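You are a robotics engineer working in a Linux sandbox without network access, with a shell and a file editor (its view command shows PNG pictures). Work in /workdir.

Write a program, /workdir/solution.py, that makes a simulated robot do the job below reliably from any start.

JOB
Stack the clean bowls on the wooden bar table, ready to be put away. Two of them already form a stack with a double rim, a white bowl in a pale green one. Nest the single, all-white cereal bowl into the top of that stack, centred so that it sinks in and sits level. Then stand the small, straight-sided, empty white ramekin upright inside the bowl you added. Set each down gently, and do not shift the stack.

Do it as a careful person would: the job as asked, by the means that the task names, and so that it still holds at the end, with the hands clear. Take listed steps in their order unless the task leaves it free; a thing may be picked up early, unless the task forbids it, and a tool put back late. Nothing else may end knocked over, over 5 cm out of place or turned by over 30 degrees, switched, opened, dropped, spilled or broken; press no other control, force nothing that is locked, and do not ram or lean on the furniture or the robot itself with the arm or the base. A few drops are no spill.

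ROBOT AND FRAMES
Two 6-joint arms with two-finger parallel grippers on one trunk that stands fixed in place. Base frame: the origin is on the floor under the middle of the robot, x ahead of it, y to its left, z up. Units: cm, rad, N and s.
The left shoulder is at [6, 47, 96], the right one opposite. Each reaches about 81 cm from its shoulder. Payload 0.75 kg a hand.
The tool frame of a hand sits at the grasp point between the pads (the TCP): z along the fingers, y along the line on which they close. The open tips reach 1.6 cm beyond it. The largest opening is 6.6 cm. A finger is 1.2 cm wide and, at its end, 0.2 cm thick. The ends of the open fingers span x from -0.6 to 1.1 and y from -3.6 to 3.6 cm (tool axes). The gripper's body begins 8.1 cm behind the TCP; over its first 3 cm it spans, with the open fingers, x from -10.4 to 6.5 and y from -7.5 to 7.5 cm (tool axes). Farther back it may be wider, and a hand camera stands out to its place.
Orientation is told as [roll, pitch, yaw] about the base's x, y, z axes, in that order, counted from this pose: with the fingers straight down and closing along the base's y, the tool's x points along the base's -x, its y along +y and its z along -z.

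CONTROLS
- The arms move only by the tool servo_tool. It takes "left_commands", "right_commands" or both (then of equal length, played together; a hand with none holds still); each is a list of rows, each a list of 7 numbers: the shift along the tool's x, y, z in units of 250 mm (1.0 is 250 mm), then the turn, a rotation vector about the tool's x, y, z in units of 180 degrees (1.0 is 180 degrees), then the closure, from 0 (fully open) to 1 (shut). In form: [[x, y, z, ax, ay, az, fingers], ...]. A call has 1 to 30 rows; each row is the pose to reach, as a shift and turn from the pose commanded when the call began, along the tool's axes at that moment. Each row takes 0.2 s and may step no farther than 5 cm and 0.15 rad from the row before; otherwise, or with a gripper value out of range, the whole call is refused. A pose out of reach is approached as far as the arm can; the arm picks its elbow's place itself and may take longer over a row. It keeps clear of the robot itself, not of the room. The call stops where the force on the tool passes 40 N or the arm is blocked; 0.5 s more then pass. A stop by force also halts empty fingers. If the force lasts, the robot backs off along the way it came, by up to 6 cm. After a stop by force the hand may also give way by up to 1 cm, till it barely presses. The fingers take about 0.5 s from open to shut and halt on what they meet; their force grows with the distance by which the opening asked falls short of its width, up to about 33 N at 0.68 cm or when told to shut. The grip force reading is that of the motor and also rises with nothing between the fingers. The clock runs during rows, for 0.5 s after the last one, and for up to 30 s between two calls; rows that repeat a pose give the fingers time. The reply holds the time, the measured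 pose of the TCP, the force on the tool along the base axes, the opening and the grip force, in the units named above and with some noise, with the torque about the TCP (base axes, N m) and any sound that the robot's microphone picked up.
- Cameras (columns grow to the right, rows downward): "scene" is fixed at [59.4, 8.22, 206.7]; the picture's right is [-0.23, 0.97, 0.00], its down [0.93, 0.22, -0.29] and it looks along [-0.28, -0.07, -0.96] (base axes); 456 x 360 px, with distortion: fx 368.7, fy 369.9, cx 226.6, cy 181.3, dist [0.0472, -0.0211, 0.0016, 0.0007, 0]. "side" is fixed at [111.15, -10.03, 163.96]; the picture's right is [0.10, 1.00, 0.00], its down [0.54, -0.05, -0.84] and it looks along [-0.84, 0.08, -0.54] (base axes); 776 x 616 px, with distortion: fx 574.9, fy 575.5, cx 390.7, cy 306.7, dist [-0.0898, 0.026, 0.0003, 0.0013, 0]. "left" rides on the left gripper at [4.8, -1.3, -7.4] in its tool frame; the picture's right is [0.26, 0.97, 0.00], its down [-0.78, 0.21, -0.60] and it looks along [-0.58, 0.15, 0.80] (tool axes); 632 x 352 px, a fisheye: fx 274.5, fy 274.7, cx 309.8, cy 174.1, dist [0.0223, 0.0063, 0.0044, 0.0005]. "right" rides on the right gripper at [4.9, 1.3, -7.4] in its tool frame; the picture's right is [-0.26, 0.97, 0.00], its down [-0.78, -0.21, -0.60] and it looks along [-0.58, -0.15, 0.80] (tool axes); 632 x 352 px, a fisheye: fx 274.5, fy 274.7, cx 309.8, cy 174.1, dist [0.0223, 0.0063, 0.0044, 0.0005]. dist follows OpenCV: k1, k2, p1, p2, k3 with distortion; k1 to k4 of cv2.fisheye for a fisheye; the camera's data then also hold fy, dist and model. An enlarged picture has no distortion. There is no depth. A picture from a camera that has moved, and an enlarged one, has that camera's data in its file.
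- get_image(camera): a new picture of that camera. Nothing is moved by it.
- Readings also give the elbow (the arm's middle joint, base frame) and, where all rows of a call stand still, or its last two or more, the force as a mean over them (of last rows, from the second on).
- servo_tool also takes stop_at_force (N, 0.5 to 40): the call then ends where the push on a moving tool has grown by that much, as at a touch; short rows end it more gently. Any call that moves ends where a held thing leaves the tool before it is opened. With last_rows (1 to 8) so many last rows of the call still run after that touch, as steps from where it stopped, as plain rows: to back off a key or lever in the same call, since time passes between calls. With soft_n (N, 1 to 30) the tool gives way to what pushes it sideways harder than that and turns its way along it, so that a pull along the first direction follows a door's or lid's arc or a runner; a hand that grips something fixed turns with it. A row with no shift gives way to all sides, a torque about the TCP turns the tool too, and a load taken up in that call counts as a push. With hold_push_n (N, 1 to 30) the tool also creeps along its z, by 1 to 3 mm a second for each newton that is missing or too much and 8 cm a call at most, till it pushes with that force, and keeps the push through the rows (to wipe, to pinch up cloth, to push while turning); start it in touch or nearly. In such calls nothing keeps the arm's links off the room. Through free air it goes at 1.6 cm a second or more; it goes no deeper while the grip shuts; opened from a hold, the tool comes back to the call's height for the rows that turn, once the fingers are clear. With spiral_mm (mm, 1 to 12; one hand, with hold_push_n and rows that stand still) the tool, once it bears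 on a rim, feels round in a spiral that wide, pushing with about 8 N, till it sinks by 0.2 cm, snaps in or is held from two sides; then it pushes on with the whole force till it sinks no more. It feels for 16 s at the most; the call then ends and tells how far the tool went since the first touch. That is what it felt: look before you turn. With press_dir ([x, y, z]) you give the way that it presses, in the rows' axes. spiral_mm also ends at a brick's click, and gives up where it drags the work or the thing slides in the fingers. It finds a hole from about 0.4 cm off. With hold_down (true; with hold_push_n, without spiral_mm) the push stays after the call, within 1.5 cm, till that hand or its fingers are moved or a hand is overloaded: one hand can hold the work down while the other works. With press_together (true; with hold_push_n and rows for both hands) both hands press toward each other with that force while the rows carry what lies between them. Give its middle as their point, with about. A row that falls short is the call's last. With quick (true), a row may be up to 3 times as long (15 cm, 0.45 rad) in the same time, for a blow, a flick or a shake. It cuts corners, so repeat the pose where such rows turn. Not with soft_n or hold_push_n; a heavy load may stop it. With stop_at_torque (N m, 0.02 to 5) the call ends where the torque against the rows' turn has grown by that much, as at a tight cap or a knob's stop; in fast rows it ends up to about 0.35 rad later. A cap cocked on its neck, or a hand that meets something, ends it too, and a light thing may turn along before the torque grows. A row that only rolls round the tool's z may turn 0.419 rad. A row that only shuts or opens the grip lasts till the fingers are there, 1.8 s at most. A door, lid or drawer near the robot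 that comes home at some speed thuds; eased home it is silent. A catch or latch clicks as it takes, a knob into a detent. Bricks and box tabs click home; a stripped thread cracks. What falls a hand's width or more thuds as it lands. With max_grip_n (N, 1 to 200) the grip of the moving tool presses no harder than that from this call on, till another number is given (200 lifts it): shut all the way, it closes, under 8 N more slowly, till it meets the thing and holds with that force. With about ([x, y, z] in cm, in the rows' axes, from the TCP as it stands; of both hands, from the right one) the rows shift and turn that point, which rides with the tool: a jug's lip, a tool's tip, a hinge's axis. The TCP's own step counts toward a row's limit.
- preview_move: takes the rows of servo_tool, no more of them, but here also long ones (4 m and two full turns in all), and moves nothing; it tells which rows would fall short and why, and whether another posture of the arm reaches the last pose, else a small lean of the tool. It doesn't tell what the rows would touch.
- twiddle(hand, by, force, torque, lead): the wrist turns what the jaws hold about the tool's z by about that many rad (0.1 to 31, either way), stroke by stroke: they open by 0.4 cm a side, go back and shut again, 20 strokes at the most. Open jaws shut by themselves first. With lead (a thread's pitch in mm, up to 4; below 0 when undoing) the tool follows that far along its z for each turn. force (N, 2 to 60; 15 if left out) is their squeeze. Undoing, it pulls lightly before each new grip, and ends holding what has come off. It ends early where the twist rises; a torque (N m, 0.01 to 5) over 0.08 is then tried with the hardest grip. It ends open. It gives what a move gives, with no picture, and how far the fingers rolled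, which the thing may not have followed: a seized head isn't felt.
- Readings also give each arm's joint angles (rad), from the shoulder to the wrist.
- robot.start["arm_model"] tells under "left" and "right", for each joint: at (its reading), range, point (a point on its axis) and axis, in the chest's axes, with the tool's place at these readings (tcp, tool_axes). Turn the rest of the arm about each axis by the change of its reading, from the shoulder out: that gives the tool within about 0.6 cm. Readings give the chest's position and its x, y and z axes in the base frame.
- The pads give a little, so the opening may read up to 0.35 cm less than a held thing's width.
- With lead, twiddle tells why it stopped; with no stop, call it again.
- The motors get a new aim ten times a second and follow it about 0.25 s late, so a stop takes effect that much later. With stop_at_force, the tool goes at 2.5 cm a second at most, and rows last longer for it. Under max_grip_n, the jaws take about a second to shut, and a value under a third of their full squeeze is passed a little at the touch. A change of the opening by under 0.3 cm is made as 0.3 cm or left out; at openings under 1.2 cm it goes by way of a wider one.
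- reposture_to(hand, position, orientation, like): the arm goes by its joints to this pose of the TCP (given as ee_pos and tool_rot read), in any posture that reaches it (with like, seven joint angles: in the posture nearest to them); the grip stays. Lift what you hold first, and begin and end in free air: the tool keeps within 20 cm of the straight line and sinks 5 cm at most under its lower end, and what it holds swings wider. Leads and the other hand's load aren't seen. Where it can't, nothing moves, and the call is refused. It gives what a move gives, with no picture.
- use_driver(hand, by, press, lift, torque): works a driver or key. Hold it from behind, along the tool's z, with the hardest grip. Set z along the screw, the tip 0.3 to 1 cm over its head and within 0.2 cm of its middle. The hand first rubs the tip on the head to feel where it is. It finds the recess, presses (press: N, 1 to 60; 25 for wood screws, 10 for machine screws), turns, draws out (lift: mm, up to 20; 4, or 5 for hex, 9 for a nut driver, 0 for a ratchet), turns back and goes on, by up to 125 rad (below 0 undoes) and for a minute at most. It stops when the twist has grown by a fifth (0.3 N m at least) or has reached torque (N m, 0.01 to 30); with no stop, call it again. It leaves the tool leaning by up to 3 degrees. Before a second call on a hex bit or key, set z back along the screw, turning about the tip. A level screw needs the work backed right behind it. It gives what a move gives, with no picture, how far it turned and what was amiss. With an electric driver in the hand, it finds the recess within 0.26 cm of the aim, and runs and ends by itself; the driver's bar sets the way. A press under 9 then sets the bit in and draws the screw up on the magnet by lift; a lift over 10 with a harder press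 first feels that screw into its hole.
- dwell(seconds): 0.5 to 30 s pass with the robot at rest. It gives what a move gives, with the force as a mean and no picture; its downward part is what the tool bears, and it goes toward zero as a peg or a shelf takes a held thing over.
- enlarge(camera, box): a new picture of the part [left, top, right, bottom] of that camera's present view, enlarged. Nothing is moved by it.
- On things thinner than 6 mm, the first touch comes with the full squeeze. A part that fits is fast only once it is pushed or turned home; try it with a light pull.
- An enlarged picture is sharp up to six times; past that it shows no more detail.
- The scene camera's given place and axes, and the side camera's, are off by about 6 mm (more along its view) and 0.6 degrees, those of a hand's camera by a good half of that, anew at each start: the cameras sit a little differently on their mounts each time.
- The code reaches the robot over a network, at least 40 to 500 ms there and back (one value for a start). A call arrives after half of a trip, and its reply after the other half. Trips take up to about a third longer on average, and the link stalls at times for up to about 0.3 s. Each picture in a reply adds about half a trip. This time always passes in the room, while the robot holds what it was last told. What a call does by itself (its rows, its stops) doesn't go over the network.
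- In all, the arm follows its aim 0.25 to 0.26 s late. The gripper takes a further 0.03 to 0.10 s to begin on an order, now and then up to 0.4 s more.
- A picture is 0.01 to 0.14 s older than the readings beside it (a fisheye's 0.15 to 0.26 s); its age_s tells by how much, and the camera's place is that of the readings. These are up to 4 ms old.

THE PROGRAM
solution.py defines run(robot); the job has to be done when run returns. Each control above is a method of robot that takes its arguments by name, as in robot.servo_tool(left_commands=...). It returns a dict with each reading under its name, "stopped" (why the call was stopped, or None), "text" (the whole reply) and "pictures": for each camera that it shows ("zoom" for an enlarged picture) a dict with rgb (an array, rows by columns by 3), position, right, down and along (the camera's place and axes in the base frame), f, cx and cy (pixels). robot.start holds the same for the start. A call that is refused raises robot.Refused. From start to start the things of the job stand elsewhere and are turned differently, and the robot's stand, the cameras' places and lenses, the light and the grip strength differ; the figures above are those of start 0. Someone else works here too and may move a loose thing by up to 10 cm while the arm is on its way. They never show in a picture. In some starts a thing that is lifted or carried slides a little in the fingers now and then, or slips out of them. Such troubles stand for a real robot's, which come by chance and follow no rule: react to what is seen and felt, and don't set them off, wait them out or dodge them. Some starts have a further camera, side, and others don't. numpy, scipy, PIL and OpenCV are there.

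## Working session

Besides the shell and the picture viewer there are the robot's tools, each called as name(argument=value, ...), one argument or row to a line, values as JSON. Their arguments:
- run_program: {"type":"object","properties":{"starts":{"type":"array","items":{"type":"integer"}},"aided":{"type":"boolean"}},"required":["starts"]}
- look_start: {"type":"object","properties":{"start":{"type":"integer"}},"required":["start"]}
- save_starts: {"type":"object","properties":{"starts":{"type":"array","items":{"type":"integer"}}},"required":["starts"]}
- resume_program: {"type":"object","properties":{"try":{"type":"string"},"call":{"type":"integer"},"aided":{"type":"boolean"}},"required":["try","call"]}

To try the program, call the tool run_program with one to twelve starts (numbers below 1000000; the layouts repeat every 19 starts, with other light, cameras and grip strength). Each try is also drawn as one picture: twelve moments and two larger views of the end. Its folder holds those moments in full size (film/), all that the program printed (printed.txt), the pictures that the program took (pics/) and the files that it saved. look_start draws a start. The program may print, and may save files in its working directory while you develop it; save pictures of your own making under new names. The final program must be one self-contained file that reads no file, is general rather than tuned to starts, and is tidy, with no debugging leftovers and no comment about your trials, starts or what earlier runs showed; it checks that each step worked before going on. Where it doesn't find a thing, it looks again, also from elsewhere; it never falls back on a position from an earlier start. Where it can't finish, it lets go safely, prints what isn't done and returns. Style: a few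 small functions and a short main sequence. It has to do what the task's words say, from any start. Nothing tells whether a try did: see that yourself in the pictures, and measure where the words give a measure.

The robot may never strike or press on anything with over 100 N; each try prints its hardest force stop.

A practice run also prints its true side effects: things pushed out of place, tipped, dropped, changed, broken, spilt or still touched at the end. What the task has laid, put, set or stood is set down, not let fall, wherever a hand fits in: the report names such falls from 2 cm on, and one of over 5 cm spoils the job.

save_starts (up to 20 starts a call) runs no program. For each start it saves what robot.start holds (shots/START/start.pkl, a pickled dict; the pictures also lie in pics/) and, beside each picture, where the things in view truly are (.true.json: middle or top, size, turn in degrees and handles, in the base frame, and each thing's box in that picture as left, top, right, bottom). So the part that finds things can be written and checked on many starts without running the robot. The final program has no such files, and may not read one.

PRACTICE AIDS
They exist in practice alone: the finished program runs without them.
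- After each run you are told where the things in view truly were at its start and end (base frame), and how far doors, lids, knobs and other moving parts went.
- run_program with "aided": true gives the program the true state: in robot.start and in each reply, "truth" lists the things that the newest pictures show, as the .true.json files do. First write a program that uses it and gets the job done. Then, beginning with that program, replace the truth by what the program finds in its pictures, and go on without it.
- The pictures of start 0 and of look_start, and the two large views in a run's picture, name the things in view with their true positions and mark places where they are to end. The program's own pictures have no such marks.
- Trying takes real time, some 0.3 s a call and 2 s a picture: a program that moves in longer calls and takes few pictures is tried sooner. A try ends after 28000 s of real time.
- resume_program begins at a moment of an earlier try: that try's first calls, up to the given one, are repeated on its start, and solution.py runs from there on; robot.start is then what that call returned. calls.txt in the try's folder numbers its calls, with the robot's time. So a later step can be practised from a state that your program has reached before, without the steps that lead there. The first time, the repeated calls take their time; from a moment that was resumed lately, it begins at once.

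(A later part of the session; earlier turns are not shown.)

```bash
cd /workdir; grep -v "outline\[view" runs/010_start10/trace.txt | grep -v " lower n3" | cut -c1-230 | head -120
```

```text
  fit[search] stack sc#2 c[ 45.49 -13.33 107.46] n[-0.01  0.01] dg0.6 share 0.51 [0.51]  
  fit[search] stack sc#3 c[ 51.37   6.59 108.28] n[-0.01  0.01] dg1.4 share 0.92 [0.91]  
  fit[search] bowl sc#5 c[ 45.49 -13.32 107.46] n[-0.01  0.01] dg1.4 share 1.00 [1.] | true [45.0, -13.0, 103.1] t0 y90.0 err [ 0.52 -0.35  1.26] 
  fit[search] ramekin sc#7 c[ 33.92   8.61 105.06] n[-0.    0.01] dg0.8 share 1.00 [1.] | true [33.3, 9.1, 102.1] t0 y-4.0 err [ 0.63 -0.51  0.84] 
#8 t8.8 __init__ n20 d[  1.16  27.07 -25.08] r108 p[29.24, -19.64, 140.32] F[-3.3, -4.1, -13.2] w6.59 g0.1 q6 2.381 
  outline[true_up] scene shift[0.07 0.08 1.07] turn[-0.  0.  0.] share 0.93
  fit[true_up] stack sc#10 c[ 51.23   6.49 107.36] n[-0.  0.] dg0.3 share 0.92 [0.91]  
  outline[true_up] side shift[-0.02 -0.44  0.7 ] turn[0. 0. 0.] share 0.84
  fit[true_up] stack si#12 c[ 51.43   6.55 106.95] n[ 0. -0.] dg0.2 share 0.78 [0.78]  
  outline[true_up] right shift[0.34 1.26 0.3 ] turn[-1.55  1.44  0.63] share 0.90
  fit[true_up] stack ri#14 c[ 51.3    6.09 107.45] n[-0. -0.] dg0.6 share 0.59 [0.57]  
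  swing 0 pitch 18
#15 t18.8 pick n20 d[ -9.47 -50.51  -2.66] r61 p[39.43, -3.57, 117.94] F[-9.0, 15.5, -9.2] w6.59 g0.0 q6 1.566 
  fit[pick] bowl le#16 c[ 45.05 -12.91 106.17] n[-0.05 -0.02] dg0.6 share 0.77 [0.77] | true [45.0, -13.0, 103.1] t0 y90.0 err [ 0.21  0.15 -0.02] 
#17 t21.8 pick n8 d[0.47 3.93 6.54] r6 p[40.53, -5.87, 110.89] F[-9.9, 17.5, -7.9] w6.59 g0.0 q6 1.604 
  fit[pick] bowl le#18 c[ 44.66 -13.14 106.17] n[-0.05 -0.02] dg0.4 share 0.69 [0.69] | true [45.0, -13.0, 103.1] t0 y90.0 err [-0.18 -0.08 -0.02] 
#19 t24.2 pick n5 d[0.42 1.55 2.97] r2 p[40.86, -6.95, 107.6] F[-13.6, 22.9, -9.0] w6.59 g0.1 q6 1.599 
  fit[pick] bowl le#20 c[ 44.49 -13.24 106.2 ] n[-0.05 -0.02] dg0.2 share 0.60 [0.6] | true [45.0, -13.0, 103.1] t0 y90.0 err [-0.35 -0.19  0.  ] 
  fit[pick] bowl le#26 c[ 44.42 -13.3  106.16] n[-0.05 -0.02] dg0.1 share 0.56 [0.56] | true [45.0, -13.0, 103.1] t0 y90.0 err [-0.42 -0.25 -0.04] 
#27 t34.0 take n4 d[0. 0. 0.] r0 p[40.92, -6.98, 105.89] F[-4.5, 8.1, 0.1] w0.48 g31.1 q6 1.6 
#28 t36.0 take n7 d[-0.17 -2.03 -2.2 ] r3 p[41.09, -7.17, 106.95] F[-5.9, 9.7, -12.5] w0.48 g30.6 q6 1.607 
  fit[take] bowl sc,si,ri#31 c[ 46.56 -12.06 109.12] n[-0.18  0.23] dg2.2 share 0.74 [0.86 0.95 0.39] | true [46.6, -12.5, 106.1] t17 y104.0 err [ 0.53 -0.29  0.06] 
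#32 t40.6 carry n10 d[-3.08 -3.69 -8.2 ] r7 p[41.4, -3.68, 114.88] F[3.1, -5.4, 4.3] w0.0 g24.5 q6 1.623 stopped in row 8 (left hand): the held thing left the tool; the commanded pose is now the measured one
>>> Looking again: a move was stopped: stopped in row 8 (left hand): the held thing left the tool; the commanded pose is now the measured one.
#33 t41.6 withdraw n1 d[0. 0. 0.] r0 p[41.42, -3.72, 114.87] F[8.5, -11.8, 9.9] w1.41 g0.1 q6 1.623 
#34 t43.9 withdraw n8 d[-0.  0. -5.] r0 p[39.54, -1.06, 117.0] F[14.7, -21.3, 10.2] w1.41 g0.0 q6 1.625 
#35 t45.5 withdraw n5 d[-0.31  3.9  -7.26] r0 p[34.9, 5.63, 119.22] F[11.2, -15.6, 11.1] w1.41 g0.0 q6 1.632 
#36 t46.8 withdraw n1 d[0. 0. 0.] r0 p[34.85, 5.65, 119.19] F[9.4, -13.4, 8.6] w6.59 g0.1 q6 1.634 
#37 t50.6 withdraw n16 d[-21.01  26.8  -24.23] r60 p[30.05, 47.56, 116.0] F[8.5, 0.1, 5.9] w6.59 g0.0 q6 -0.047 
  fit[locate] bowl sc,si,ri#40 c[ 51.26   6.66 106.68] n[-0.03 -0.05] dg2.4 share 0.63 [0.72 0.49 0.69] | true [44.7, -8.1, 103.1] t0 y114.0 err [ 6.66 14.91  0.49] 
  fit[search] bowl sc#42 c[ 45.27  -8.39 106.06] n[-0.01  0.01] dg0.3 share 1.00 [1.] | true [44.7, -8.1, 103.1] t0 y114.0 err [ 0.6  -0.32 -0.14] 
  swing 0 pitch 6
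#43 t57.4 pick n18 d[ -8.91 -46.3   -0.48] r52 p[38.34, 1.36, 117.81] F[-12.0, 18.5, -13.1] w6.59 g0.0 q6 1.569 
  fit[pick] bowl le#44 c[ 44.87  -7.9  106.19] n[-0.05 -0.02] dg0.7 share 0.73 [0.73] | true [44.7, -8.1, 103.1] t0 y114.0 err [ 0.32  0.26 -0.  ] 
#45 t60.5 pick n8 d[0.12 2.28 7.3 ] r6 p[40.14, -1.12, 110.64] F[-13.6, 19.8, -10.1] w6.59 g0.0 q6 1.581 
  fit[pick] bowl le#46 c[ 44.49  -8.13 106.19] n[-0.05 -0.02] dg0.4 share 0.61 [0.61] | true [44.7, -8.1, 103.1] t0 y114.0 err [-0.06  0.03 -0.  ] 
#47 t62.9 pick n5 d[0.37 0.93 2.93] r2 p[40.6, -2.07, 108.02] F[-5.1, 9.1, -1.5] w6.59 g0.0 q6 1.587 
  fit[pick] bowl le#48 c[ 44.36  -8.24 106.21] n[-0.05 -0.02] dg0.2 share 0.57 [0.57] | true [44.7, -8.1, 103.1] t0 y114.0 err [-0.19 -0.08  0.02] 
  fit[pick] bowl le#55 c[ 44.31  -8.27 106.19] n[-0.05 -0.02] dg0.1 share 0.55 [0.55] | true [44.7, -8.1, 103.1] t0 y114.0 err [-0.23 -0.12 -0.01] 
#56 t74.1 take n4 d[0. 0. 0.] r0 p[40.61, -2.22, 106.19] F[3.5, -4.2, 4.4] w0.35 g30.3 q6 1.593 
#57 t76.2 take n7 d[-0.17 -1.6  -2.53] r3 p[40.65, -2.25, 106.95] F[-3.8, 4.3, -11.3] w0.35 g31.5 q6 1.593 
  fit[take] bowl sc,si,ri#60 c[ 44.69  -8.54 107.97] n[-0.12  0.12] dg0.3 share 0.73 [0.81 0.94 0.42] | true [44.6, -8.6, 104.8] t10 y109.0 err [ 0.46 -0.32  0.12] 
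#61 t80.4 carry n9 d[-1.73 -4.03 -7.77] r11 p[41.09, -1.12, 114.93] F[0.6, -1.3, -11.9] w0.35 g30.9 q6 1.576 
  fit[carry] bowl sc,si,ri#64 c[ 44.95  -7.13 117.05] n[-0.2   0.27] dg0.2 share 0.60 [0.81 0.91 0.1 ] | true [45.1, -7.7, 114.2] t19 y109.0 err [ 0.46 -0.25 -0.07] 
#65 t85.2 carry n13 d[-11.68   5.11  -5.5 ] r18 p[46.31, 12.05, 116.01] F[2.4, -2.3, -9.5] w0.35 g30.9 q6 1.56 
  fit[carry] bowl sc,si,ri#68 c[ 51.36   6.55 116.65] n[-0.08  0.11] dg0.4 share 0.62 [0.69 0.93 0.24] | true [51.3, 6.5, 113.7] t8 y122.0 err [ 0.31 -0.29 -0.12] 
  fit[carry] stack sc,si,ri#71 c[ 51.37   6.6  107.06] n[-0.  0.] dg0.0 share 0.39 [0.41 0.46 0.3 ] | true [51.0, 7.0, 104.0] t0 y90.0 err [ 0.37 -0.4  -0.04] 
#72 t90.1 centre n5 d[-0.06  1.78  2.88] r7 p[45.88, 12.65, 114.86] F[-15.2, 14.7, -16.4] w0.35 g31.2 q6 1.56 
  fit[centre] bowl sc,si,ri#75 c[ 50.9    7.11 114.95] n[-0.05  0.04] dg0.1 share 0.57 [0.51 0.95 0.28] | true [50.8, 7.3, 112.0] t4 y122.0 err [ 0.25 -0.32 -0.15] 
#76 t93.3 centre n6 d[0.18 1.3  4.07] r4 p[46.4, 12.12, 111.02] F[0.4, 0.3, 2.9] w0.35 g30.8 q6 1.559 
  fit[centre] bowl sc,si,ri#79 c[ 51.42   6.54 110.76] n[-0.01  0.  ] dg0.1 share 0.65 [0.62 0.93 0.44] | true [51.1, 6.9, 107.8] t1 y122.0 err [ 0.36 -0.37 -0.14] 
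  fit[set_down] bowl sc,si,ri#91 c[ 51.58   6.43 108.6 ] n[-0.03  0.01] dg0.3 share 0.73 [0.69 0.94 0.55] | true [51.3, 6.8, 105.5] t2 y122.0 err [ 0.37 -0.41 -0.  ] sage [51.2, 6.9, 104.1] y89.0
#92 t109.1 set_down n2 d[0. 0. 0.] r0 p[46.6, 11.92, 108.8] F[-6.3, 5.3, -9.4] w1.38 g0.0 q6 1.56 
  fit[set_down] bowl sc,si,ri#95 c[ 51.36   6.68 108.55] n[-0.03  0.  ] dg0.3 share 0.70 [0.71 0.92 0.5 ] | true [51.1, 7.1, 105.5] t2 y122.0 err [ 0.36 -0.43 -0.05] sage [51.0, 7.0, 104.1] y88.0
#96 t112.5 take n4 d[0. 0. 0.] r0 p[46.49, 12.04, 108.76] F[-7.3, 6.4, -1.3] w0.35 g31.1 q6 1.562 
#97 t114.6 take n7 d[-0.11 -1.18 -2.76] r1 p[46.32, 12.18, 112.12] F[-19.2, 16.6, -18.0] w0.35 g31.2 q6 1.55 
  fit[take] bowl sc,si,ri#100 c[ 51.32   6.64 111.95] n[-0.03 -0.02] dg0.2 share 0.71 [0.72 0.89 0.53] | true [51.1, 7.0, 109.0] t2 y122.0 err [ 0.3  -0.3  -0.15] 
#101 t117.8 centre n4 d[-1.14 -0.35 -0.14] r9 p[47.37, 12.87, 112.33] F[-12.0, 8.7, -10.3] w0.35 g31.0 q6 1.356 
  fit[centre] bowl sc,si,ri#104 c[ 51.57   6.72 112.53] n[-0.03  0.03] dg0.2 share 0.68 [0.74 0.89 0.41] | true [51.3, 7.0, 109.5] t2 y114.0 err [ 0.36 -0.37 -0.07] 
#105 t120.7 centre n4 d[0.2  0.87 1.77] r2 p[47.27, 12.76, 110.89] F[3.7, -1.9, 4.1] w0.35 g31.3 q6 1.349 
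  fit[centre] bowl sc,si,ri#108 c[ 51.42   6.56 110.93] n[-0.01  0.01] dg0.0 share 0.70 [0.74 0.93 0.43] | true [51.1, 6.9, 107.9] t0 y113.0 err [ 0.34 -0.37 -0.07] 
  fit[set_down] bowl sc,si,ri#120 c[ 51.58   6.49 108.77] n[-0.01  0.02] dg0.2 share 0.74 [0.75 0.92 0.58] | true [51.3, 6.8, 105.7] t1 y114.0 err [ 0.32 -0.37 -0.03] sage [51.2, 6.9, 104.1] y87.0
#121 t136.3 set_down n2 d[0. 0. 0.] r0 p[47.4, 12.56, 108.68] F[-4.6, 4.7, -6.7] w1.38 g0.0 q6 1.347 
  fit[set_down] bowl sc,si,ri#124 c[ 51.38   6.72 108.87] n[-0.04  0.04] dg0.3 share 0.74 [0.75 0.93 0.53] | true [51.1, 7.0, 105.8] t3 y114.0 err [ 0.39 -0.4  -0.03] sage [51.1, 7.0, 104.2] y88.0
#125 t139.8 take n4 d[0. 0. 0.] r0 p[47.32, 12.64, 108.76] F[-10.5, 7.7, -3.8] w0.35 g31.1 q6 1.344 
#126 t141.9 take n7 d[-0.01 -1.17 -2.76] r2 p[47.19, 12.77, 111.45] F[-16.4, 12.3, -15.9] w0.35 g31.1 q6 1.346 
  fit[take] bowl sc,si,ri#129 c[ 51.45   6.64 111.49] n[-0.03  0.01] dg0.3 share 0.73 [0.76 0.93 0.52] | true [51.2, 7.0, 108.5] t2 y114.0 err [ 0.34 -0.4  -0.1 ] 
#130 t145.2 centre n4 d[-1.06 -0.52 -0.8 ] r9 p[48.02, 13.34, 112.47] F[-16.9, 11.5, -14.5] w0.35 g31.6 q6 1.15 
  fit[centre] bowl sc,si,ri#133 c[ 51.38   6.72 112.98] n[-0.07  0.05] dg0.2 share 0.70 [0.81 0.91 0.34] | true [51.2, 6.9, 110.0] t5 y105.0 err [ 0.39 -0.35 -0.11] 
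#134 t148.1 centre n4 d[0.12 0.89 1.94] r4 p[48.11, 13.24, 110.99] F[-6.5, 5.0, -4.0] w0.35 g30.9 q6 1.152 
  fit[centre] bowl sc,si,ri#137 c[ 51.43   6.59 111.21] n[-0.03  0.02] dg0.0 share 0.71 [0.78 0.93 0.41] | true [51.2, 6.9, 108.2] t2 y105.0 err [ 0.33 -0.39 -0.08] 
#138 t150.8 centre n3 d[0.07 0.32 0.6 ] r1 p[48.03, 13.24, 110.13] F[-17.8, 13.5, -13.8] w0.35 g30.7 q6 1.157 
  fit[centre] bowl sc,si,ri#141 c[ 51.35   6.56 110.18] n[-0.01  0.01] dg0.1 share 0.71 [0.78 0.93 0.39] | true [51.0, 6.9, 107.1] t0 y105.0 err [ 0.37 -0.37 -0.02] 
  fit[set_down] bowl sc,si,ri#150 c[ 51.64   6.53 108.92] n[-0.01  0.01] dg0.1 share 0.76 [0.78 0.93 0.57] | true [51.3, 6.9, 105.9] t0 y105.0 err [ 0.36 -0.41 -0.08] sage [51.3, 6.9, 104.1] y87.0
#151 t162.7 set_down n2 d[0. 0. 0.] r0 p[48.16, 13.08, 108.93] F[6.6, -4.8, 3.7] w1.38 g0.0 q6 1.155 
  fit[set_down] bowl sc,si,ri#154 c[ 51.64   6.53 108.93] n[-0.01  0.01] dg0.0 share 0.77 [0.79 0.93 0.57] | true [51.3, 6.9, 105.9] t0 y105.0 err [ 0.36 -0.41 -0.07] sage [51.3, 6.9, 104.1] y87.0
#155 t166.1 take n4 d[0. 0. 0.] r0 p[48.17, 13.13, 108.91] F[-3.7, 3.1, -0.2] w0.35 g30.9 q6 1.155 
#156 t168.2 take n7 d[ 0.02 -1.15 -2.77] r4 p[48.39, 12.96, 110.01] F[0.3, 0.3, -11.5] w0.35 g30.7 q6 1.15 
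  fit[take] bowl sc,si,ri#159 c[ 51.92   6.22 109.91] n[-0.03  0.02] dg0.4 share 0.78 [0.78 0.94 0.62] | true [51.7, 6.5, 106.9] t2 y105.0 err [ 0.32 -0.33 -0.09] 
#160 t171.6 centre n7 d[ 3.77 -1.14 -2.34] r27 p[45.24, 10.87, 112.47] F[1.6, -0.1, -11.6] w0.35 g30.3 q6 1.766 
  fit[centre] bowl sc,si,ri#163 c[ 51.31   6.26 112.02] n[-0.01  0.02] dg0.5 share 0.69 [0.69 0.93 0.46] | true [51.0, 6.5, 109.0] t1 y132.0 err [ 0.34 -0.31 -0.07] 
#164 t174.5 centre n4 d[-0.36  0.79  1.41] r1 p[45.16, 11.1, 111.27] F[21.0, -20.9, 9.1] w0.35 g30.6 q6 1.766 
  fit[centre] bowl sc,si,ri#167 c[ 51.25   6.51 110.76] n[-0.01  0.01] dg0.0 share 0.71 [0.7  0.93 0.5 ] | true [50.9, 6.8, 107.7] t0 y132.0 err [ 0.37 -0.32 -0.04] 
#168 t177.1 centre n3 d[-0.14 -0.04  0.02] r0 p[45.21, 11.17, 111.32] F[12.1, -13.0, 3.2] w0.35 g31.2 q6 1.766 
  fit[centre] bowl sc,si,ri#171 c[ 51.3    6.57 110.81] n[-0.01  0.01] dg0.0 share 0.72 [0.7  0.93 0.51] | true [51.0, 6.9, 107.8] t0 y132.0 err [ 0.33 -0.36 -0.09] 
  fit[set_down] bowl sc,si,ri#193 c[ 51.4    6.79 108.82] n[-0.04  0.03] dg0.2 share 0.72 [0.71 0.94 0.54] | true [51.2, 7.1, 105.8] t3 y133.0 err [ 0.33 -0.41 -0.07] sage [51.2, 7.1, 104.2] y88.0
#194 t205.4 set_down n2 d[0. 0. 0.] r0 p[45.26, 11.4, 109.01] F[7.8, -7.6, 4.5] w1.44 g0.1 q6 1.773 
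  fit[set_down] bowl sc,si,ri#197 c[ 51.63   6.62 108.66] n[-0.01  0.01] dg0.3 share 0.74 [0.72 0.93 0.57] | true [51.3, 7.0, 105.6] t1 y132.0 err [ 0.36 -0.41 -0.04] sage [51.3, 7.0, 104.1] y88.0
#198 t208.1 take n4 d[0. 0. 0.] r0 p[45.29, 11.36, 109.04] F[-3.2, 2.2, -1.6] w0.35 g30.9 q6 1.773 
#199 t210.2 take n7 d[ 0.04 -1.32 -2.7 ] r0 p[44.93, 11.66, 112.18] F[1.2, -2.8, 3.0] w0.0 g23.6 q6 1.773 stopped in row 5 (left hand): the held thing left the tool; the commanded pose is now the measured one
>>> Looking again: a move was stopped: stopped in row 5 (left hand): the held thing left the tool; the commanded pose is now the measured one.
#200 t211.3 withdraw n1 d[0. 0. 0.] r0 p[44.93, 11.66, 112.17] F[0.9, -1.1, 1.7] w1.41 g0.0 q6 1.773 
#201 t213.6 withdraw n8 d[-0. -0. -5.] r0 p[43.49, 12.66, 115.11] F[1.2, 0.9, -8.2] w1.41 g0.1 q6 1.773 
#202 t215.2 withdraw n5 d[-1.4   5.52 -6.84] r0 p[37.35, 18.22, 119.79] F[12.5, -12.3, 11.7] w1.41 g0.0 q6 1.773 
#203 t216.5 withdraw n1 d[0. 0. 0.] r0 p[37.31, 18.26, 119.8] F[10.9, -8.5, 8.0] w6.59 g0.1 q6 1.773 
#204 t219.5 withdraw n12 d[-20.42  21.05  -6.07] r63 p[30.1, 47.2, 115.71] F[12.8, -0.6, 8.4] w6.59 g0.2 q6 -0.023 
  fit[locate] bowl sc,si,ri#207 c[ 51.49   6.91 108.15] n[-0.    0.01] dg1.0 share 0.88 [0.98 0.98 0.69] | true [51.1, 7.3, 105.1] t0 y128.0 err [ 0.4  -0.4  -0.05] 
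  swing 0 pitch 0
#208 t225.6 pick n19 d[  1.54 -32.84   0.68] r106 p[27.94, 14.65, 116.39] F[0.5, 3.1, 4.1] w6.59 g0.0 q6 2.51 
  fit[pick] ramekin le#209 c[ 33.74   9.51 104.26] n[-0.02 -0.02] dg0.9 share 0.88 [0.88] | true [33.3, 9.1, 102.1] t0 y-4.0 err [0.48 0.46 0.04] 
#210 t229.1 pick n9 d[-1.69 -0.43  9.17] r1 p[29.42, 10.21, 108.38] F[0.6, -1.5, 7.8] w6.59 g0.0 q6 2.489 
  fit[pick] ramekin le#211 c[ 33.29   9.03 104.33] n[-0.03 -0.03] dg0.7 share 0.77 [0.77] | true [33.3, 9.1, 102.1] t0 y-4.0 err [ 0.06 -0.01  0.12] 
#212 t231.9 pick n5 d[-0.64  0.65  3.43] r1 p[29.33, 8.47, 105.29] F[0.8, -0.6, 7.3] w6.59 g0.0 q6 2.482 
  fit[pick] ramekin le#213 c[ 33.14   8.84 104.45] n[-0.03 -0.03] dg0.3 share 0.72 [0.72] | true [33.3, 9.1, 102.1] t0 y-4.0 err [-0.09 -0.19  0.23] 
  fit[pick] ramekin le#219 c[ 33.03   8.79 104.45] n[-0.04 -0.03] dg0.1 share 0.74 [0.74] | true [33.3, 9.1, 102.1] t0 y-4.0 err [-0.19 -0.25  0.23] 
#220 t242.2 take n4 d[0. 0. 0.] r0 p[29.23, 8.39, 104.11] F[2.4, 0.0, 9.2] w0.38 g31.2 q6 2.464 
#221 t244.2 take n7 d[ 1.88 -0.11 -2.34] r0 p[29.16, 8.47, 105.63] F[-3.7, 4.3, -9.1] w0.38 g30.7 q6 2.508 
  fit[take] ramekin sc,si,ri#224 c[ 33.58   8.58 105.75] n[0.01 0.04] dg0.6 share 0.43 [0.68 0.45 0.16] | true [33.0, 9.0, 103.6] t2 y-5.0 err [ 0.55 -0.49  0.03] 
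#225 t249.4 carry n10 d[ 6.1  -3.05 -6.32] r3 p[31.96, 8.28, 115.17] F[-10.0, 11.0, -13.4] w0.35 g31.2 q6 2.642 
  fit[carry] ramekin sc,si,ri#228 c[ 36.11   8.47 115.12] n[-0.01  0.03] dg0.4 share 0.44 [0.65 0.34 0.32] | true [35.7, 8.9, 113.2] t1 y-4.0 err [ 0.43 -0.51 -0.2 ] 
#229 t255.2 carry n15 d[  3.99 -14.49   4.41] r11 p[47.45, 5.86, 114.69] F[-19.5, 15.9, -16.2] w0.35 g31.7 q6 2.653 
  fit[carry] ramekin sc,si,ri#232 c[ 51.59   6.87 115.02] n[-0.04  0.05] dg0.2 share 0.46 [0.58 0.77 0.04] | true [51.4, 7.1, 112.9] t3 y6.0 err [ 0.28 -0.33  0.01] 
  fit[carry] bowl sc,si,ri#235 c[ 51.49   6.92 108.14] n[-0.    0.01] dg0.0 share 0.56 [0.53 0.76 0.4 ] | true [51.1, 7.3, 105.1] t0 y128.0 err [ 0.4  -0.4  -0.06] 
#236 t259.8 centre n5 d[-2.01  0.33  2.22] r4 p[47.59, 5.89, 112.29] F[3.5, -1.2, 5.9] w0.35 g31.2 q6 2.653 
  fit[centre] ramekin sc,si,ri#239 c[ 51.7    6.93 112.52] n[-0.03  0.02] dg0.0 share 0.44 [0.58 0.47 0.26] | true [51.4, 7.2, 110.4] t1 y6.0 err [ 0.37 -0.32 -0.  ] 
#240 t262.8 centre n4 d[-1.59  0.37  1.93] r2 p[47.38, 5.99, 109.43] F[-8.0, 7.2, -5.1] w0.35 g31.2 q6 2.651 
  fit[centre] ramekin sc,si,ri#243 c[ 51.48   7.05 109.64] n[ 0.02 -0.01] dg0.1 share 0.50 [0.42 0.73 0.35] | true [51.1, 7.4, 107.5] t2 y6.0 err [ 0.33 -0.32  0.02] 
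  fit[set_down] ramekin sc,si,ri#255 c[ 51.6    6.85 107.77] n[ 0.01 -0.02] dg0.2 share 0.55 [0.56 0.74 0.36] | true [51.2, 7.3, 105.5] t2 y6.0 err [ 0.37 -0.41  0.15] sage [51.2, 7.3, 104.1] y91.0
#256 t279.4 set_down n2 d[0. 0. 0.] r0 p[47.45, 5.82, 107.45] F[-3.5, 1.9, -0.8] w1.38 g0.0 q6 2.635 
  fit[set_down] ramekin sc,si,ri#259 c[ 51.54   6.87 107.7 ] n[-0.01 -0.03] dg0.1 share 0.52 [0.55 0.75 0.26] | true [51.2, 7.3, 105.5] t2 y6.0 err [ 0.35 -0.38  0.08] sage [51.2, 7.3, 104.1] y91.0
```

View /workdir/runs/010_start11/film.png

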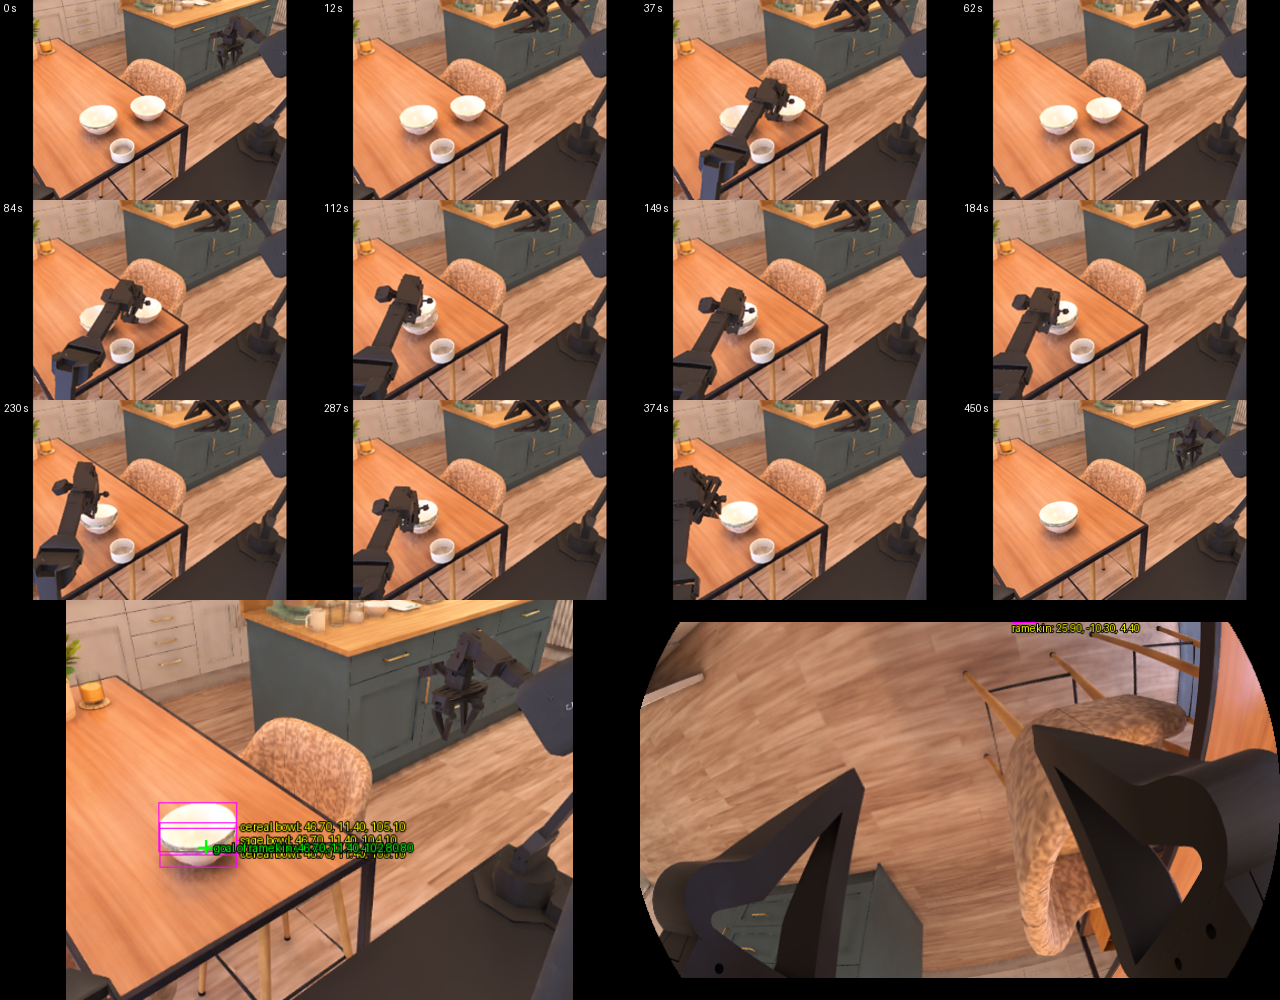

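```bash
cd /workdir; f=runs/010_start11/trace.txt; grep -v "outline\[view" $f | grep -v " lower n3" | grep -v "withdraw" | sed 's/ share [0-9.]* / /; s/ q6 [-0-9.]*//; s/stopped in row/STOP row/; s/; the commanded.*//' | cut -c1-200 | awk 'NR>10' | grep -v "^#.* pick\|^#.* centre"
```

```text
  fit[true_up] stack ri#14 c[ 45.64  12.29 107.57] n[-0. -0.] dg0.8 [0.58] | true [46.0, 12.0, 104.0] t0 y90.0 err [-0.36  0.29  0.47] 
  swing 0 pitch 0
  fit[pick] bowl le#16 c[ 40.22  -8.44 106.37] n[-0.07 -0.01] dg1.5 [0.68] | true [40.0, -8.0, 103.1] t0 y90.0 err [ 0.43 -0.39  0.17] 
  fit[pick] bowl le#18 c[ 39.74  -8.59 106.26] n[-0.07 -0.01] dg0.5 [0.6] | true [40.0, -8.0, 103.1] t0 y90.0 err [-0.04 -0.55  0.07] 
  fit[pick] bowl le#20 c[ 39.55  -8.64 106.15] n[-0.07 -0.01] dg0.2 [0.57] | true [40.0, -8.0, 103.1] t0 y90.0 err [-0.23 -0.61 -0.04] 
  fit[pick] bowl le#26 c[ 39.49  -8.68 106.15] n[-0.07 -0.01] dg0.1 [0.54] | true [40.0, -8.0, 103.1] t0 y90.0 err [-0.29 -0.64 -0.04] 
#27 t43.5 take n4 d[0. 0. 0.] r0 p[36.11, -2.51, 105.93] F[6.3, -12.9, 11.2] w0.49 g25.8 
#28 t45.8 take n7 d[-0.19 -1.33 -2.68] r3 p[36.17, -2.56, 107.16] F[-2.9, 4.1, -9.3] w0.49 g26.2 
  fit[take] bowl sc,si,ri#31 c[ 40.32  -6.44 107.7 ] n[0.02 0.06] dg2.7 [0.49 0.82 0.25] | true [40.5, -7.8, 104.5] t4 y96.0 err [-0.23  1.18  0.11] 
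#32 t50.9 carry n10 d[-3.77 -0.55 -8.42] r8 p[36.88, 0.18, 112.15] F[6.0, -10.1, 8.3] w0.0 g20.6 STOP row 6 (left hand): the held thing left the tool
>>> Looking again: a move was stopped: STOP row 6 (left hand): the held thing left the tool
  fit[locate] bowl sc,si,ri#40 c[ 45.95  12.9  106.88] n[0.03 0.01] dg2.2 [0.62 0.68 0.41] | true [39.9, -5.8, 103.1] t0 y95.0 err [ 5.94 18.69  0.68] sage [46.0, 12.0, 104.0] y90.0
  fit[search] bowl sc#42 c[ 39.96  -4.89 105.95] n[-0.  0.] dg0.5 [1.] | true [39.9, -5.8, 103.1] t0 y95.0 err [ 0.07  0.9  -0.25] 
  swing 0 pitch 0
  fit[pick] bowl le#44 c[ 40.11  -6.33 106.33] n[-0.07 -0.02] dg1.5 [0.68] | true [39.9, -5.8, 103.1] t0 y95.0 err [ 0.42 -0.48  0.14] 
  fit[pick] bowl le#46 c[ 39.73  -6.4  106.2 ] n[-0.07 -0.02] dg0.4 [0.59] | true [39.9, -5.8, 103.1] t0 y95.0 err [ 0.04 -0.55  0.01] 
  fit[pick] bowl le#48 c[ 39.55  -6.44 106.17] n[-0.07 -0.01] dg0.2 [0.57] | true [39.9, -5.8, 103.1] t0 y95.0 err [-0.13 -0.59 -0.02] 
  fit[pick] bowl le#54 c[ 39.4   -6.46 106.19] n[-0.07 -0.01] dg0.2 [0.55] | true [39.9, -5.8, 103.1] t0 y95.0 err [-0.28 -0.62 -0.  ] 
#55 t90.4 take n4 d[0. 0. 0.] r0 p[36.08, -0.44, 106.24] F[-1.9, 3.0, 0.8] w0.36 g25.8 
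#56 t92.8 take n7 d[-0.2  -1.33 -2.68] r0 p[36.0, -0.35, 109.03] F[-12.8, 19.7, -14.7] w0.36 g25.7 
  fit[take] bowl sc,si,ri#59 c[ 40.43  -4.   109.11] n[0.07 0.08] dg2.8 [0.51 0.73 0.4 ] | true [40.5, -5.4, 106.0] t6 y104.0 err [-0.28  1.17  0.02] 
#60 t98.1 carry n8 d[-2.14 -1.24 -6.34] r9 p[36.92, 1.4, 112.95] F[2.1, -2.0, -10.7] w0.36 g25.9 
  fit[carry] bowl sc,si,ri#63 c[ 41.72  -1.85 113.41] n[-0.05  0.07] dg0.2 [0.47 0.93 0.47] | true [42.2, -3.2, 110.4] t5 y108.0 err [-0.34  1.14 -0.08] 
#64 t104.5 carry n13 d[-11.03   7.41  -5.15] r14 p[39.98, 15.12, 116.2] F[11.5, -13.4, 4.4] w0.36 g26.0 
  fit[carry] bowl sc,si,ri#67 c[ 45.76  12.55 115.2 ] n[0.04 0.06] dg1.3 [0.42 0.88 0.4 ] | true [46.0, 11.4, 112.3] t4 y119.0 err [-0.36  0.97 -0.19] 
  fit[carry] stack sc,si,ri#70 c[ 45.62  12.96 107.08] n[-0. -0.] dg0.0 [0.51 0.32 0.31] | true [46.0, 12.0, 104.0] t0 y90.0 err [-0.38  0.96 -0.02] 
  fit[centre] bowl sc,si,ri#74 c[ 45.61  13.22 112.07] n[ 0.01 -0.01] dg0.1 [0.42 0.82 0.34] | true [46.0, 12.3, 109.1] t1 y119.0 err [-0.43  0.95 -0.13] 
  fit[centre] bowl sc,si,ri#78 c[ 45.8   13.   110.28] n[ 0.   -0.01] dg0.0 [0.41 0.83 0.41] | true [46.2, 12.0, 107.3] t0 y120.0 err [-0.41  1.02 -0.12] 
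  fit[centre] bowl sc,si,ri#82 c[ 45.64  12.98 110.23] n[ 0.   -0.01] dg0.0 [0.38 0.86 0.43] | true [46.1, 12.0, 107.2] t0 y120.0 err [-0.47  1.   -0.07] 
  fit[set_down] bowl sc,si,ri#99 c[ 45.57  13.   108.63] n[-0.02  0.01] dg0.1 [0.39 0.8  0.52] | true [46.0, 12.0, 105.6] t1 y120.0 err [-0.37  0.97 -0.07] sage [46.0, 12.0, 104.1] y90.0
#100 t149.2 set_down n2 d[0. 0. 0.] r0 p[39.73, 15.47, 109.45] F[3.7, -5.7, 0.3] w1.39 g0.1 
  fit[set_down] bowl sc,si,ri#103 c[ 45.58  12.97 108.53] n[-0.01  0.  ] dg0.1 [0.41 0.82 0.53] | true [46.0, 12.0, 105.5] t1 y120.0 err [-0.39  0.97 -0.07] sage [46.0, 12.0, 104.1] y89.0
#104 t153.4 take n4 d[0. 0. 0.] r0 p[39.7, 15.52, 109.49] F[7.6, -7.6, 3.7] w0.36 g26.2 
#105 t155.8 take n7 d[-0.66 -1.36 -2.59] r0 p[39.37, 15.61, 112.44] F[-7.0, 7.9, -12.5] w0.36 g26.0 
  fit[take] bowl sc,si,ri#108 c[ 45.16  13.   111.41] n[-0.01  0.  ] dg0.3 [0.42 0.9  0.44] | true [45.6, 12.0, 108.4] t1 y120.0 err [-0.42  1.   -0.09] 
  fit[centre] bowl sc,si,ri#112 c[ 45.5   12.85 111.57] n[ 0.01 -0.  ] dg0.3 [0.47 0.83 0.41] | true [45.9, 11.9, 108.5] t1 y111.0 err [-0.43  0.97 -0.03] 
  fit[centre] bowl sc,si,ri#116 c[ 45.88  12.76 110.32] n[0.01 0.  ] dg0.1 [0.47 0.82 0.4 ] | true [46.3, 11.8, 107.3] t0 y110.0 err [-0.44  0.95 -0.08] 
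  fit[centre] bowl sc,si,ri#120 c[ 45.65  12.97 110.04] n[ 0.01 -0.  ] dg0.1 [0.47 0.83 0.4 ] | true [46.0, 12.0, 107.0] t1 y110.0 err [-0.39  0.98 -0.06] 
  fit[set_down] bowl sc,si,ri#134 c[ 45.54  12.97 108.91] n[-0.01  0.02] dg0.2 [0.49 0.82 0.47] | true [46.0, 11.9, 105.9] t1 y110.0 err [-0.41  1.01 -0.09] sage [45.9, 12.0, 104.1] y88.0
#135 t192.8 set_down n2 d[0. 0. 0.] r0 p[40.49, 16.62, 109.76] F[-1.0, 1.4, -7.2] w1.39 g0.2 
  fit[set_down] bowl sc,si,ri#138 c[ 45.54  12.97 108.9 ] n[-0.01  0.02] dg0.0 [0.47 0.81 0.51] | true [46.0, 11.9, 105.8] t1 y110.0 err [-0.42  1.02  0.  ] sage [45.9, 12.0, 104.1] y88.0
#139 t197.2 take n4 d[0. 0. 0.] r0 p[40.52, 16.65, 109.88] F[2.8, -1.7, -0.6] w0.36 g25.9 
#140 t199.8 take n7 d[-0.65 -1.36 -2.6 ] r0 p[40.3, 16.86, 113.02] F[-5.2, 7.2, -12.8] w0.49 g25.8 
  fit[take] bowl sc,si,ri#143 c[ 45.    13.27 109.49] n[ 0.26 -0.2 ] dg2.8 [0.25 0.91 0.62] | true [44.7, 12.9, 106.7] t19 y108.0 err [-0.51  1.   -0.13] 
>>> Looking again: a move was stopped: STOP row 6 (left hand): the held thing left the tool
  fit[locate] bowl sc,si,ri#152 c[ 45.78  12.93 109.34] n[ 0.15 -0.21] dg0.3 [0.98 0.77 0.45] | true [45.7, 12.6, 106.4] t15 y103.0 err [-0.4   0.99 -0.05] sage [46.4, 11.6, 104.1] y85.0
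  swing 0 pitch 0
  fit[pick] bowl le#154 c[ 46.54  11.74 109.77] n[ 0.1  -0.25] dg1.5 [0.61] | true [45.7, 12.6, 106.4] t15 y103.0 err [ 0.53 -0.1   0.38] 
  fit[pick] bowl le#156 c[ 46.28  11.48 109.63] n[ 0.1  -0.24] dg0.4 [0.6] | true [45.7, 12.6, 106.4] t15 y103.0 err [ 0.28 -0.36  0.24] 
  fit[pick] bowl le#159 c[ 46.12  11.37 109.58] n[ 0.1  -0.25] dg0.2 [0.53] | true [45.7, 12.6, 106.4] t15 y103.0 err [ 0.12 -0.47  0.19] 
  fit[pick] bowl le#165 c[ 46.06  11.31 109.54] n[ 0.09 -0.25] dg0.1 [0.51] | true [45.7, 12.6, 106.4] t15 y103.0 err [ 0.07 -0.52  0.15] 
#166 t241.9 take n4 d[0. 0. 0.] r0 p[41.34, 15.87, 111.4] F[2.6, -1.5, 2.1] w0.54 g26.3 
#167 t244.2 take n7 d[-0.37 -0.55 -2.93] r2 p[41.21, 15.93, 114.59] F[-15.3, 14.5, -17.9] w0.54 g26.3 
  fit[take] bowl sc,si,ri#170 c[ 45.91  12.72 112.82] n[ 0.11 -0.19] dg1.7 [0.09 0.88 0.48] | true [46.0, 12.3, 110.0] t12 y103.0 err [-0.44  0.99 -0.21] 
#171 t248.6 carry n4 d[-0.22 -0.1  -1.49] r13 p[41.44, 15.77, 114.48] F[15.1, -15.8, 9.3] w0.54 g26.4 
  fit[carry] bowl sc,si,ri#174 c[ 46.43  12.47 113.98] n[ 0.03 -0.02] dg0.4 [0.47 0.82 0.37] | true [46.7, 11.6, 111.0] t2 y104.0 err [-0.35  0.94 -0.11] 
#175 t253.3 carry n4 d[ 0.09  0.36 -1.56] r2 p[40.66, 16.4, 115.81] F[15.7, -13.6, 9.6] w0.54 g25.7 
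  fit[carry] bowl sc,si,ri#178 c[ 45.72  13.11 115.51] n[0.01 0.  ] dg0.0 [0.51 0.88 0.37] | true [46.1, 12.1, 112.6] t0 y105.0 err [-0.4   1.   -0.19] 
  fit[carry] stack sc,si,ri#181 c[ 46.07  12.55 107.13] n[0. 0.] dg0.6 [0.5  0.35 0.32] | true [46.5, 11.6, 104.1] t0 y85.0 err [-0.44  0.94 -0.07] 
  fit[centre] bowl sc,si,ri#185 c[ 46.13  12.58 112.4 ] n[0. 0.] dg0.1 [0.5  0.76 0.33] | true [46.5, 11.6, 109.4] t0 y105.0 err [-0.39  0.97 -0.1 ] 
  fit[centre] bowl sc,si,ri#189 c[ 46.14  12.46 110.29] n[-0.   -0.01] dg0.0 [0.51 0.82 0.38] | true [46.6, 11.5, 107.3] t0 y105.0 err [-0.46  0.99 -0.11] 
  fit[set_down] bowl sc,si,ri#204 c[ 46.09  12.56 108.92] n[-0.02  0.01] dg0.1 [0.47 0.81 0.47] | true [46.5, 11.5, 105.9] t1 y106.0 err [-0.35  1.04 -0.08] sage [46.5, 11.6, 104.1] y85.0
#205 t289.9 set_down n2 d[0. 0. 0.] r0 p[40.93, 15.79, 109.03] F[-0.4, 0.5, -6.3] w1.36 g0.0 
  fit[set_down] bowl sc,si,ri#208 c[ 46.1   12.56 108.9 ] n[-0.01  0.  ] dg0.0 [0.49 0.79 0.47] | true [46.5, 11.5, 105.8] t1 y106.0 err [-0.36  1.05  0.  ] sage [46.5, 11.6, 104.1] y85.0
#209 t295.0 take n4 d[0. 0. 0.] r0 p[40.95, 15.81, 109.13] F[3.2, -1.9, 0.1] w0.56 g24.0 
#210 t297.3 take n7 d[-0.22 -1.34 -2.68] r0 p[40.76, 15.99, 112.41] F[-8.7, 8.9, -12.3] w0.56 g24.6 
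  fit[take] bowl sc,si,ri#213 c[ 45.89  12.68 112.19] n[-0.02  0.  ] dg0.2 [0.48 0.86 0.37] | true [46.4, 11.7, 109.2] t2 y105.0 err [-0.44  0.97 -0.11] 
  fit[centre] bowl sc,si,ri#217 c[ 45.54  12.37 112.89] n[-0.01  0.02] dg0.3 [0.58 0.84 0.3 ] | true [46.0, 11.3, 109.9] t1 y95.0 err [-0.42  1.01 -0.11] 
  fit[centre] bowl sc,si,ri#221 c[ 46.09  12.57 110.62] n[0. 0.] dg0.1 [0.57 0.8  0.34] | true [46.5, 11.6, 107.6] t0 y96.0 err [-0.41  0.96 -0.08] 
  fit[set_down] bowl sc,si,ri#234 c[ 46.22  12.46 108.8 ] n[-0.01  0.01] dg0.2 [0.57 0.81 0.49] | true [46.6, 11.4, 105.7] t1 y95.0 err [-0.35  1.03 -0.  ] sage [46.6, 11.5, 104.1] y84.0
#235 t328.2 set_down n2 d[0. 0. 0.] r0 p[42.03, 16.73, 108.91] F[1.2, -1.0, 1.6] w1.43 g0.1 
  fit[set_down] bowl sc,si,ri#238 c[ 46.22  12.46 108.8 ] n[-0.01  0.01] dg0.0 [0.58 0.8  0.48] | true [46.6, 11.4, 105.7] t1 y95.0 err [-0.35  1.03 -0.  ] sage [46.6, 11.5, 104.1] y84.0
#239 t332.9 take n4 d[0. 0. 0.] r0 p[42.01, 16.75, 108.92] F[-8.2, 7.1, -4.0] w0.54 g25.8 
#240 t335.2 take n7 d[-0.17 -1.26 -2.72] r0 p[41.92, 16.87, 111.86] F[-11.0, 11.3, -12.6] w0.54 g25.9 
  fit[take] bowl sc,si,ri#243 c[ 46.11  12.6  111.59] n[0. 0.] dg0.1 [0.54 0.88 0.4 ] | true [46.5, 11.6, 108.6] t0 y95.0 err [-0.4   0.99 -0.11] 
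  fit[centre] bowl sc,si,ri#247 c[ 45.92  12.49 112.39] n[-0.01  0.01] dg0.2 [0.66 0.81 0.34] | true [46.3, 11.5, 109.4] t1 y87.0 err [-0.36  0.97 -0.11] 
  fit[centre] bowl sc,si,ri#251 c[ 46.1   12.47 110.47] n[-0.  0.] dg0.0 [0.62 0.78 0.36] | true [46.5, 11.5, 107.4] t0 y86.0 err [-0.4   0.97 -0.03] 
  fit[set_down] bowl sc,si,ri#264 c[ 46.29  12.43 108.55] n[ 0. -0.] dg0.1 [0.62 0.83 0.45] | true [46.7, 11.4, 105.5] t0 y87.0 err [-0.41  1.05 -0.05] sage [46.6, 11.5, 104.1] y85.0
#265 t366.4 set_down n2 d[0. 0. 0.] r0 p[43.0, 17.35, 108.76] F[-0.9, 2.1, -0.6] w1.36 g0.0 
  fit[set_down] bowl sc,si,ri#268 c[ 46.3   12.4  108.15] n[-0. -0.] dg0.4 [0.67 0.79 0.57] | true [46.7, 11.4, 105.1] t0 y85.0 err [-0.4   1.01 -0.05] sage [46.7, 11.4, 104.1] y85.0
  fit[locate] bowl sc,si,ri#276 c[ 46.29  12.4  108.15] n[-0. -0.] dg1.0 [1.   0.87 0.66] | true [46.7, 11.4, 105.1] t0 y85.0 err [-0.4   1.01 -0.05] sage [46.7, 11.4, 104.1] y85.0
  swing 0 pitch 0
  fit[pick] ramekin le#278 c[ 28.78  13.28 104.23] n[-0.05 -0.02] dg1.1 [0.94] | true [28.0, 13.3, 102.1] t0 y80.0 err [0.89 0.02 0.01] 
  fit[pick] ramekin le#280 c[ 28.24  13.03 104.41] n[-0.05 -0.03] dg0.6 [0.76] | true [28.0, 13.3, 102.1] t0 y80.0 err [ 0.34 -0.21  0.2 ] 
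  fit[pick] ramekin le#282 c[ 27.97  12.91 104.4 ] n[-0.06 -0.02] dg0.3 [0.71] | true [28.0, 13.3, 102.1] t0 y80.0 err [ 0.1  -0.34  0.18] 
  fit[pick] ramekin le#289 c[ 27.85  12.92 104.37] n[-0.07 -0.02] dg0.1 [0.73] | true [28.0, 13.3, 102.1] t0 y80.0 err [-0.01 -0.33  0.15] 
#290 t408.8 take n4 d[0. 0. 0.] r0 p[24.21, 12.6, 103.78] F[0.1, -0.1, 7.8] w0.36 g25.8 
#291 t411.1 take n7 d[ 1.88 -0.18 -2.33] r0 p[24.11, 12.58, 105.57] F[-2.4, 1.5, -9.7] w0.36 g26.1 
  fit[take] ramekin sc,si,ri#294 c[ 27.72  14.37 106.17] n[0.04 0.  ] dg1.5 [0.28 0.58 0.2 ] | true [28.0, 13.4, 103.8] t2 y81.0 err [-0.36  0.96  0.25] 
#295 t417.6 carry n10 d[ 5.89 -4.04 -5.71] r5 p[27.57, 12.26, 114.55] F[1.2, -4.2, 3.9] w0.0 g20.2 STOP row 9 (left hand): the held thing left the tool
>>> Looking again: a move was stopped: STOP row 9 (left hand): the held thing left the tool
  fit[locate] ramekin sc,si,ri#303 c[ 45.71  12.4  110.68] n[ 0.01 -0.05] dg2.1 [0.1  0.04 0.05] | true [25.9, -10.3, 4.4] t131 y-9.0 err [ 19.79  22.81 104.17] sage [46.7, 11.4, 104.1] y85.0
  fit[search] ramekin sc#305 c[ 75.95 -33.08 104.36] n[ 0.01 -0.  ] dg0.6 [0.23] | true [25.9, -10.3, 4.4] t131 y-9.0 err [ 50.03 -22.78  97.84] 
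  fit[search] ramekin sc#306 c[ 60.05 -34.77 103.87] n[ 0. -0.] dg0.6 [0.16] | true [25.9, -10.3, 4.4] t131 y-9.0 err [ 34.14 -24.47  97.35] 
  fit[search] ramekin sc#307 c[ 54.48   7.72 104.01] n[ 0.   -0.01] dg0.6 [0.1] | true [25.9, -10.3, 4.4] t131 y-9.0 err [28.58 18.04 97.49] 
  fit[search] ramekin si#309 c[ 44.48 -18.94 103.27] n[-0.01 -0.01] dg1.2 [0.08] | true [25.9, -10.3, 4.4] t131 y-9.0 err [18.61 -8.61 96.75] 
  fit[search] ramekin si#310 c[ 43.86  44.2  102.65] n[-0.    0.01] dg2.3 [0.07] | true [25.9, -10.3, 4.4] t131 y-9.0 err [17.97 54.48 96.13] 
  fit[search] ramekin ri#312 c[ 17.31  36.89 104.84] n[-0.01  0.  ] dg0.9 [0.09] | true [25.9, -10.3, 4.4] t131 y-9.0 err [-8.57 47.19 98.32] 
  fit[search] ramekin ri#313 c[ 53.3  -10.59 103.83] n[0. 0.] dg0.5 [0.03] | true [25.9, -10.3, 4.4] t131 y-9.0 err [27.39 -0.3  97.31] 
>>> Not put in place: the ramekin; the ramekin is not to be seen.
#314 t449.5 run n20 d[-34.63  -1.35 -11.87] r108 p[30.42, -46.81, 115.73] F[12.4, 1.3, 10.0] w6.6 g0.0 
```

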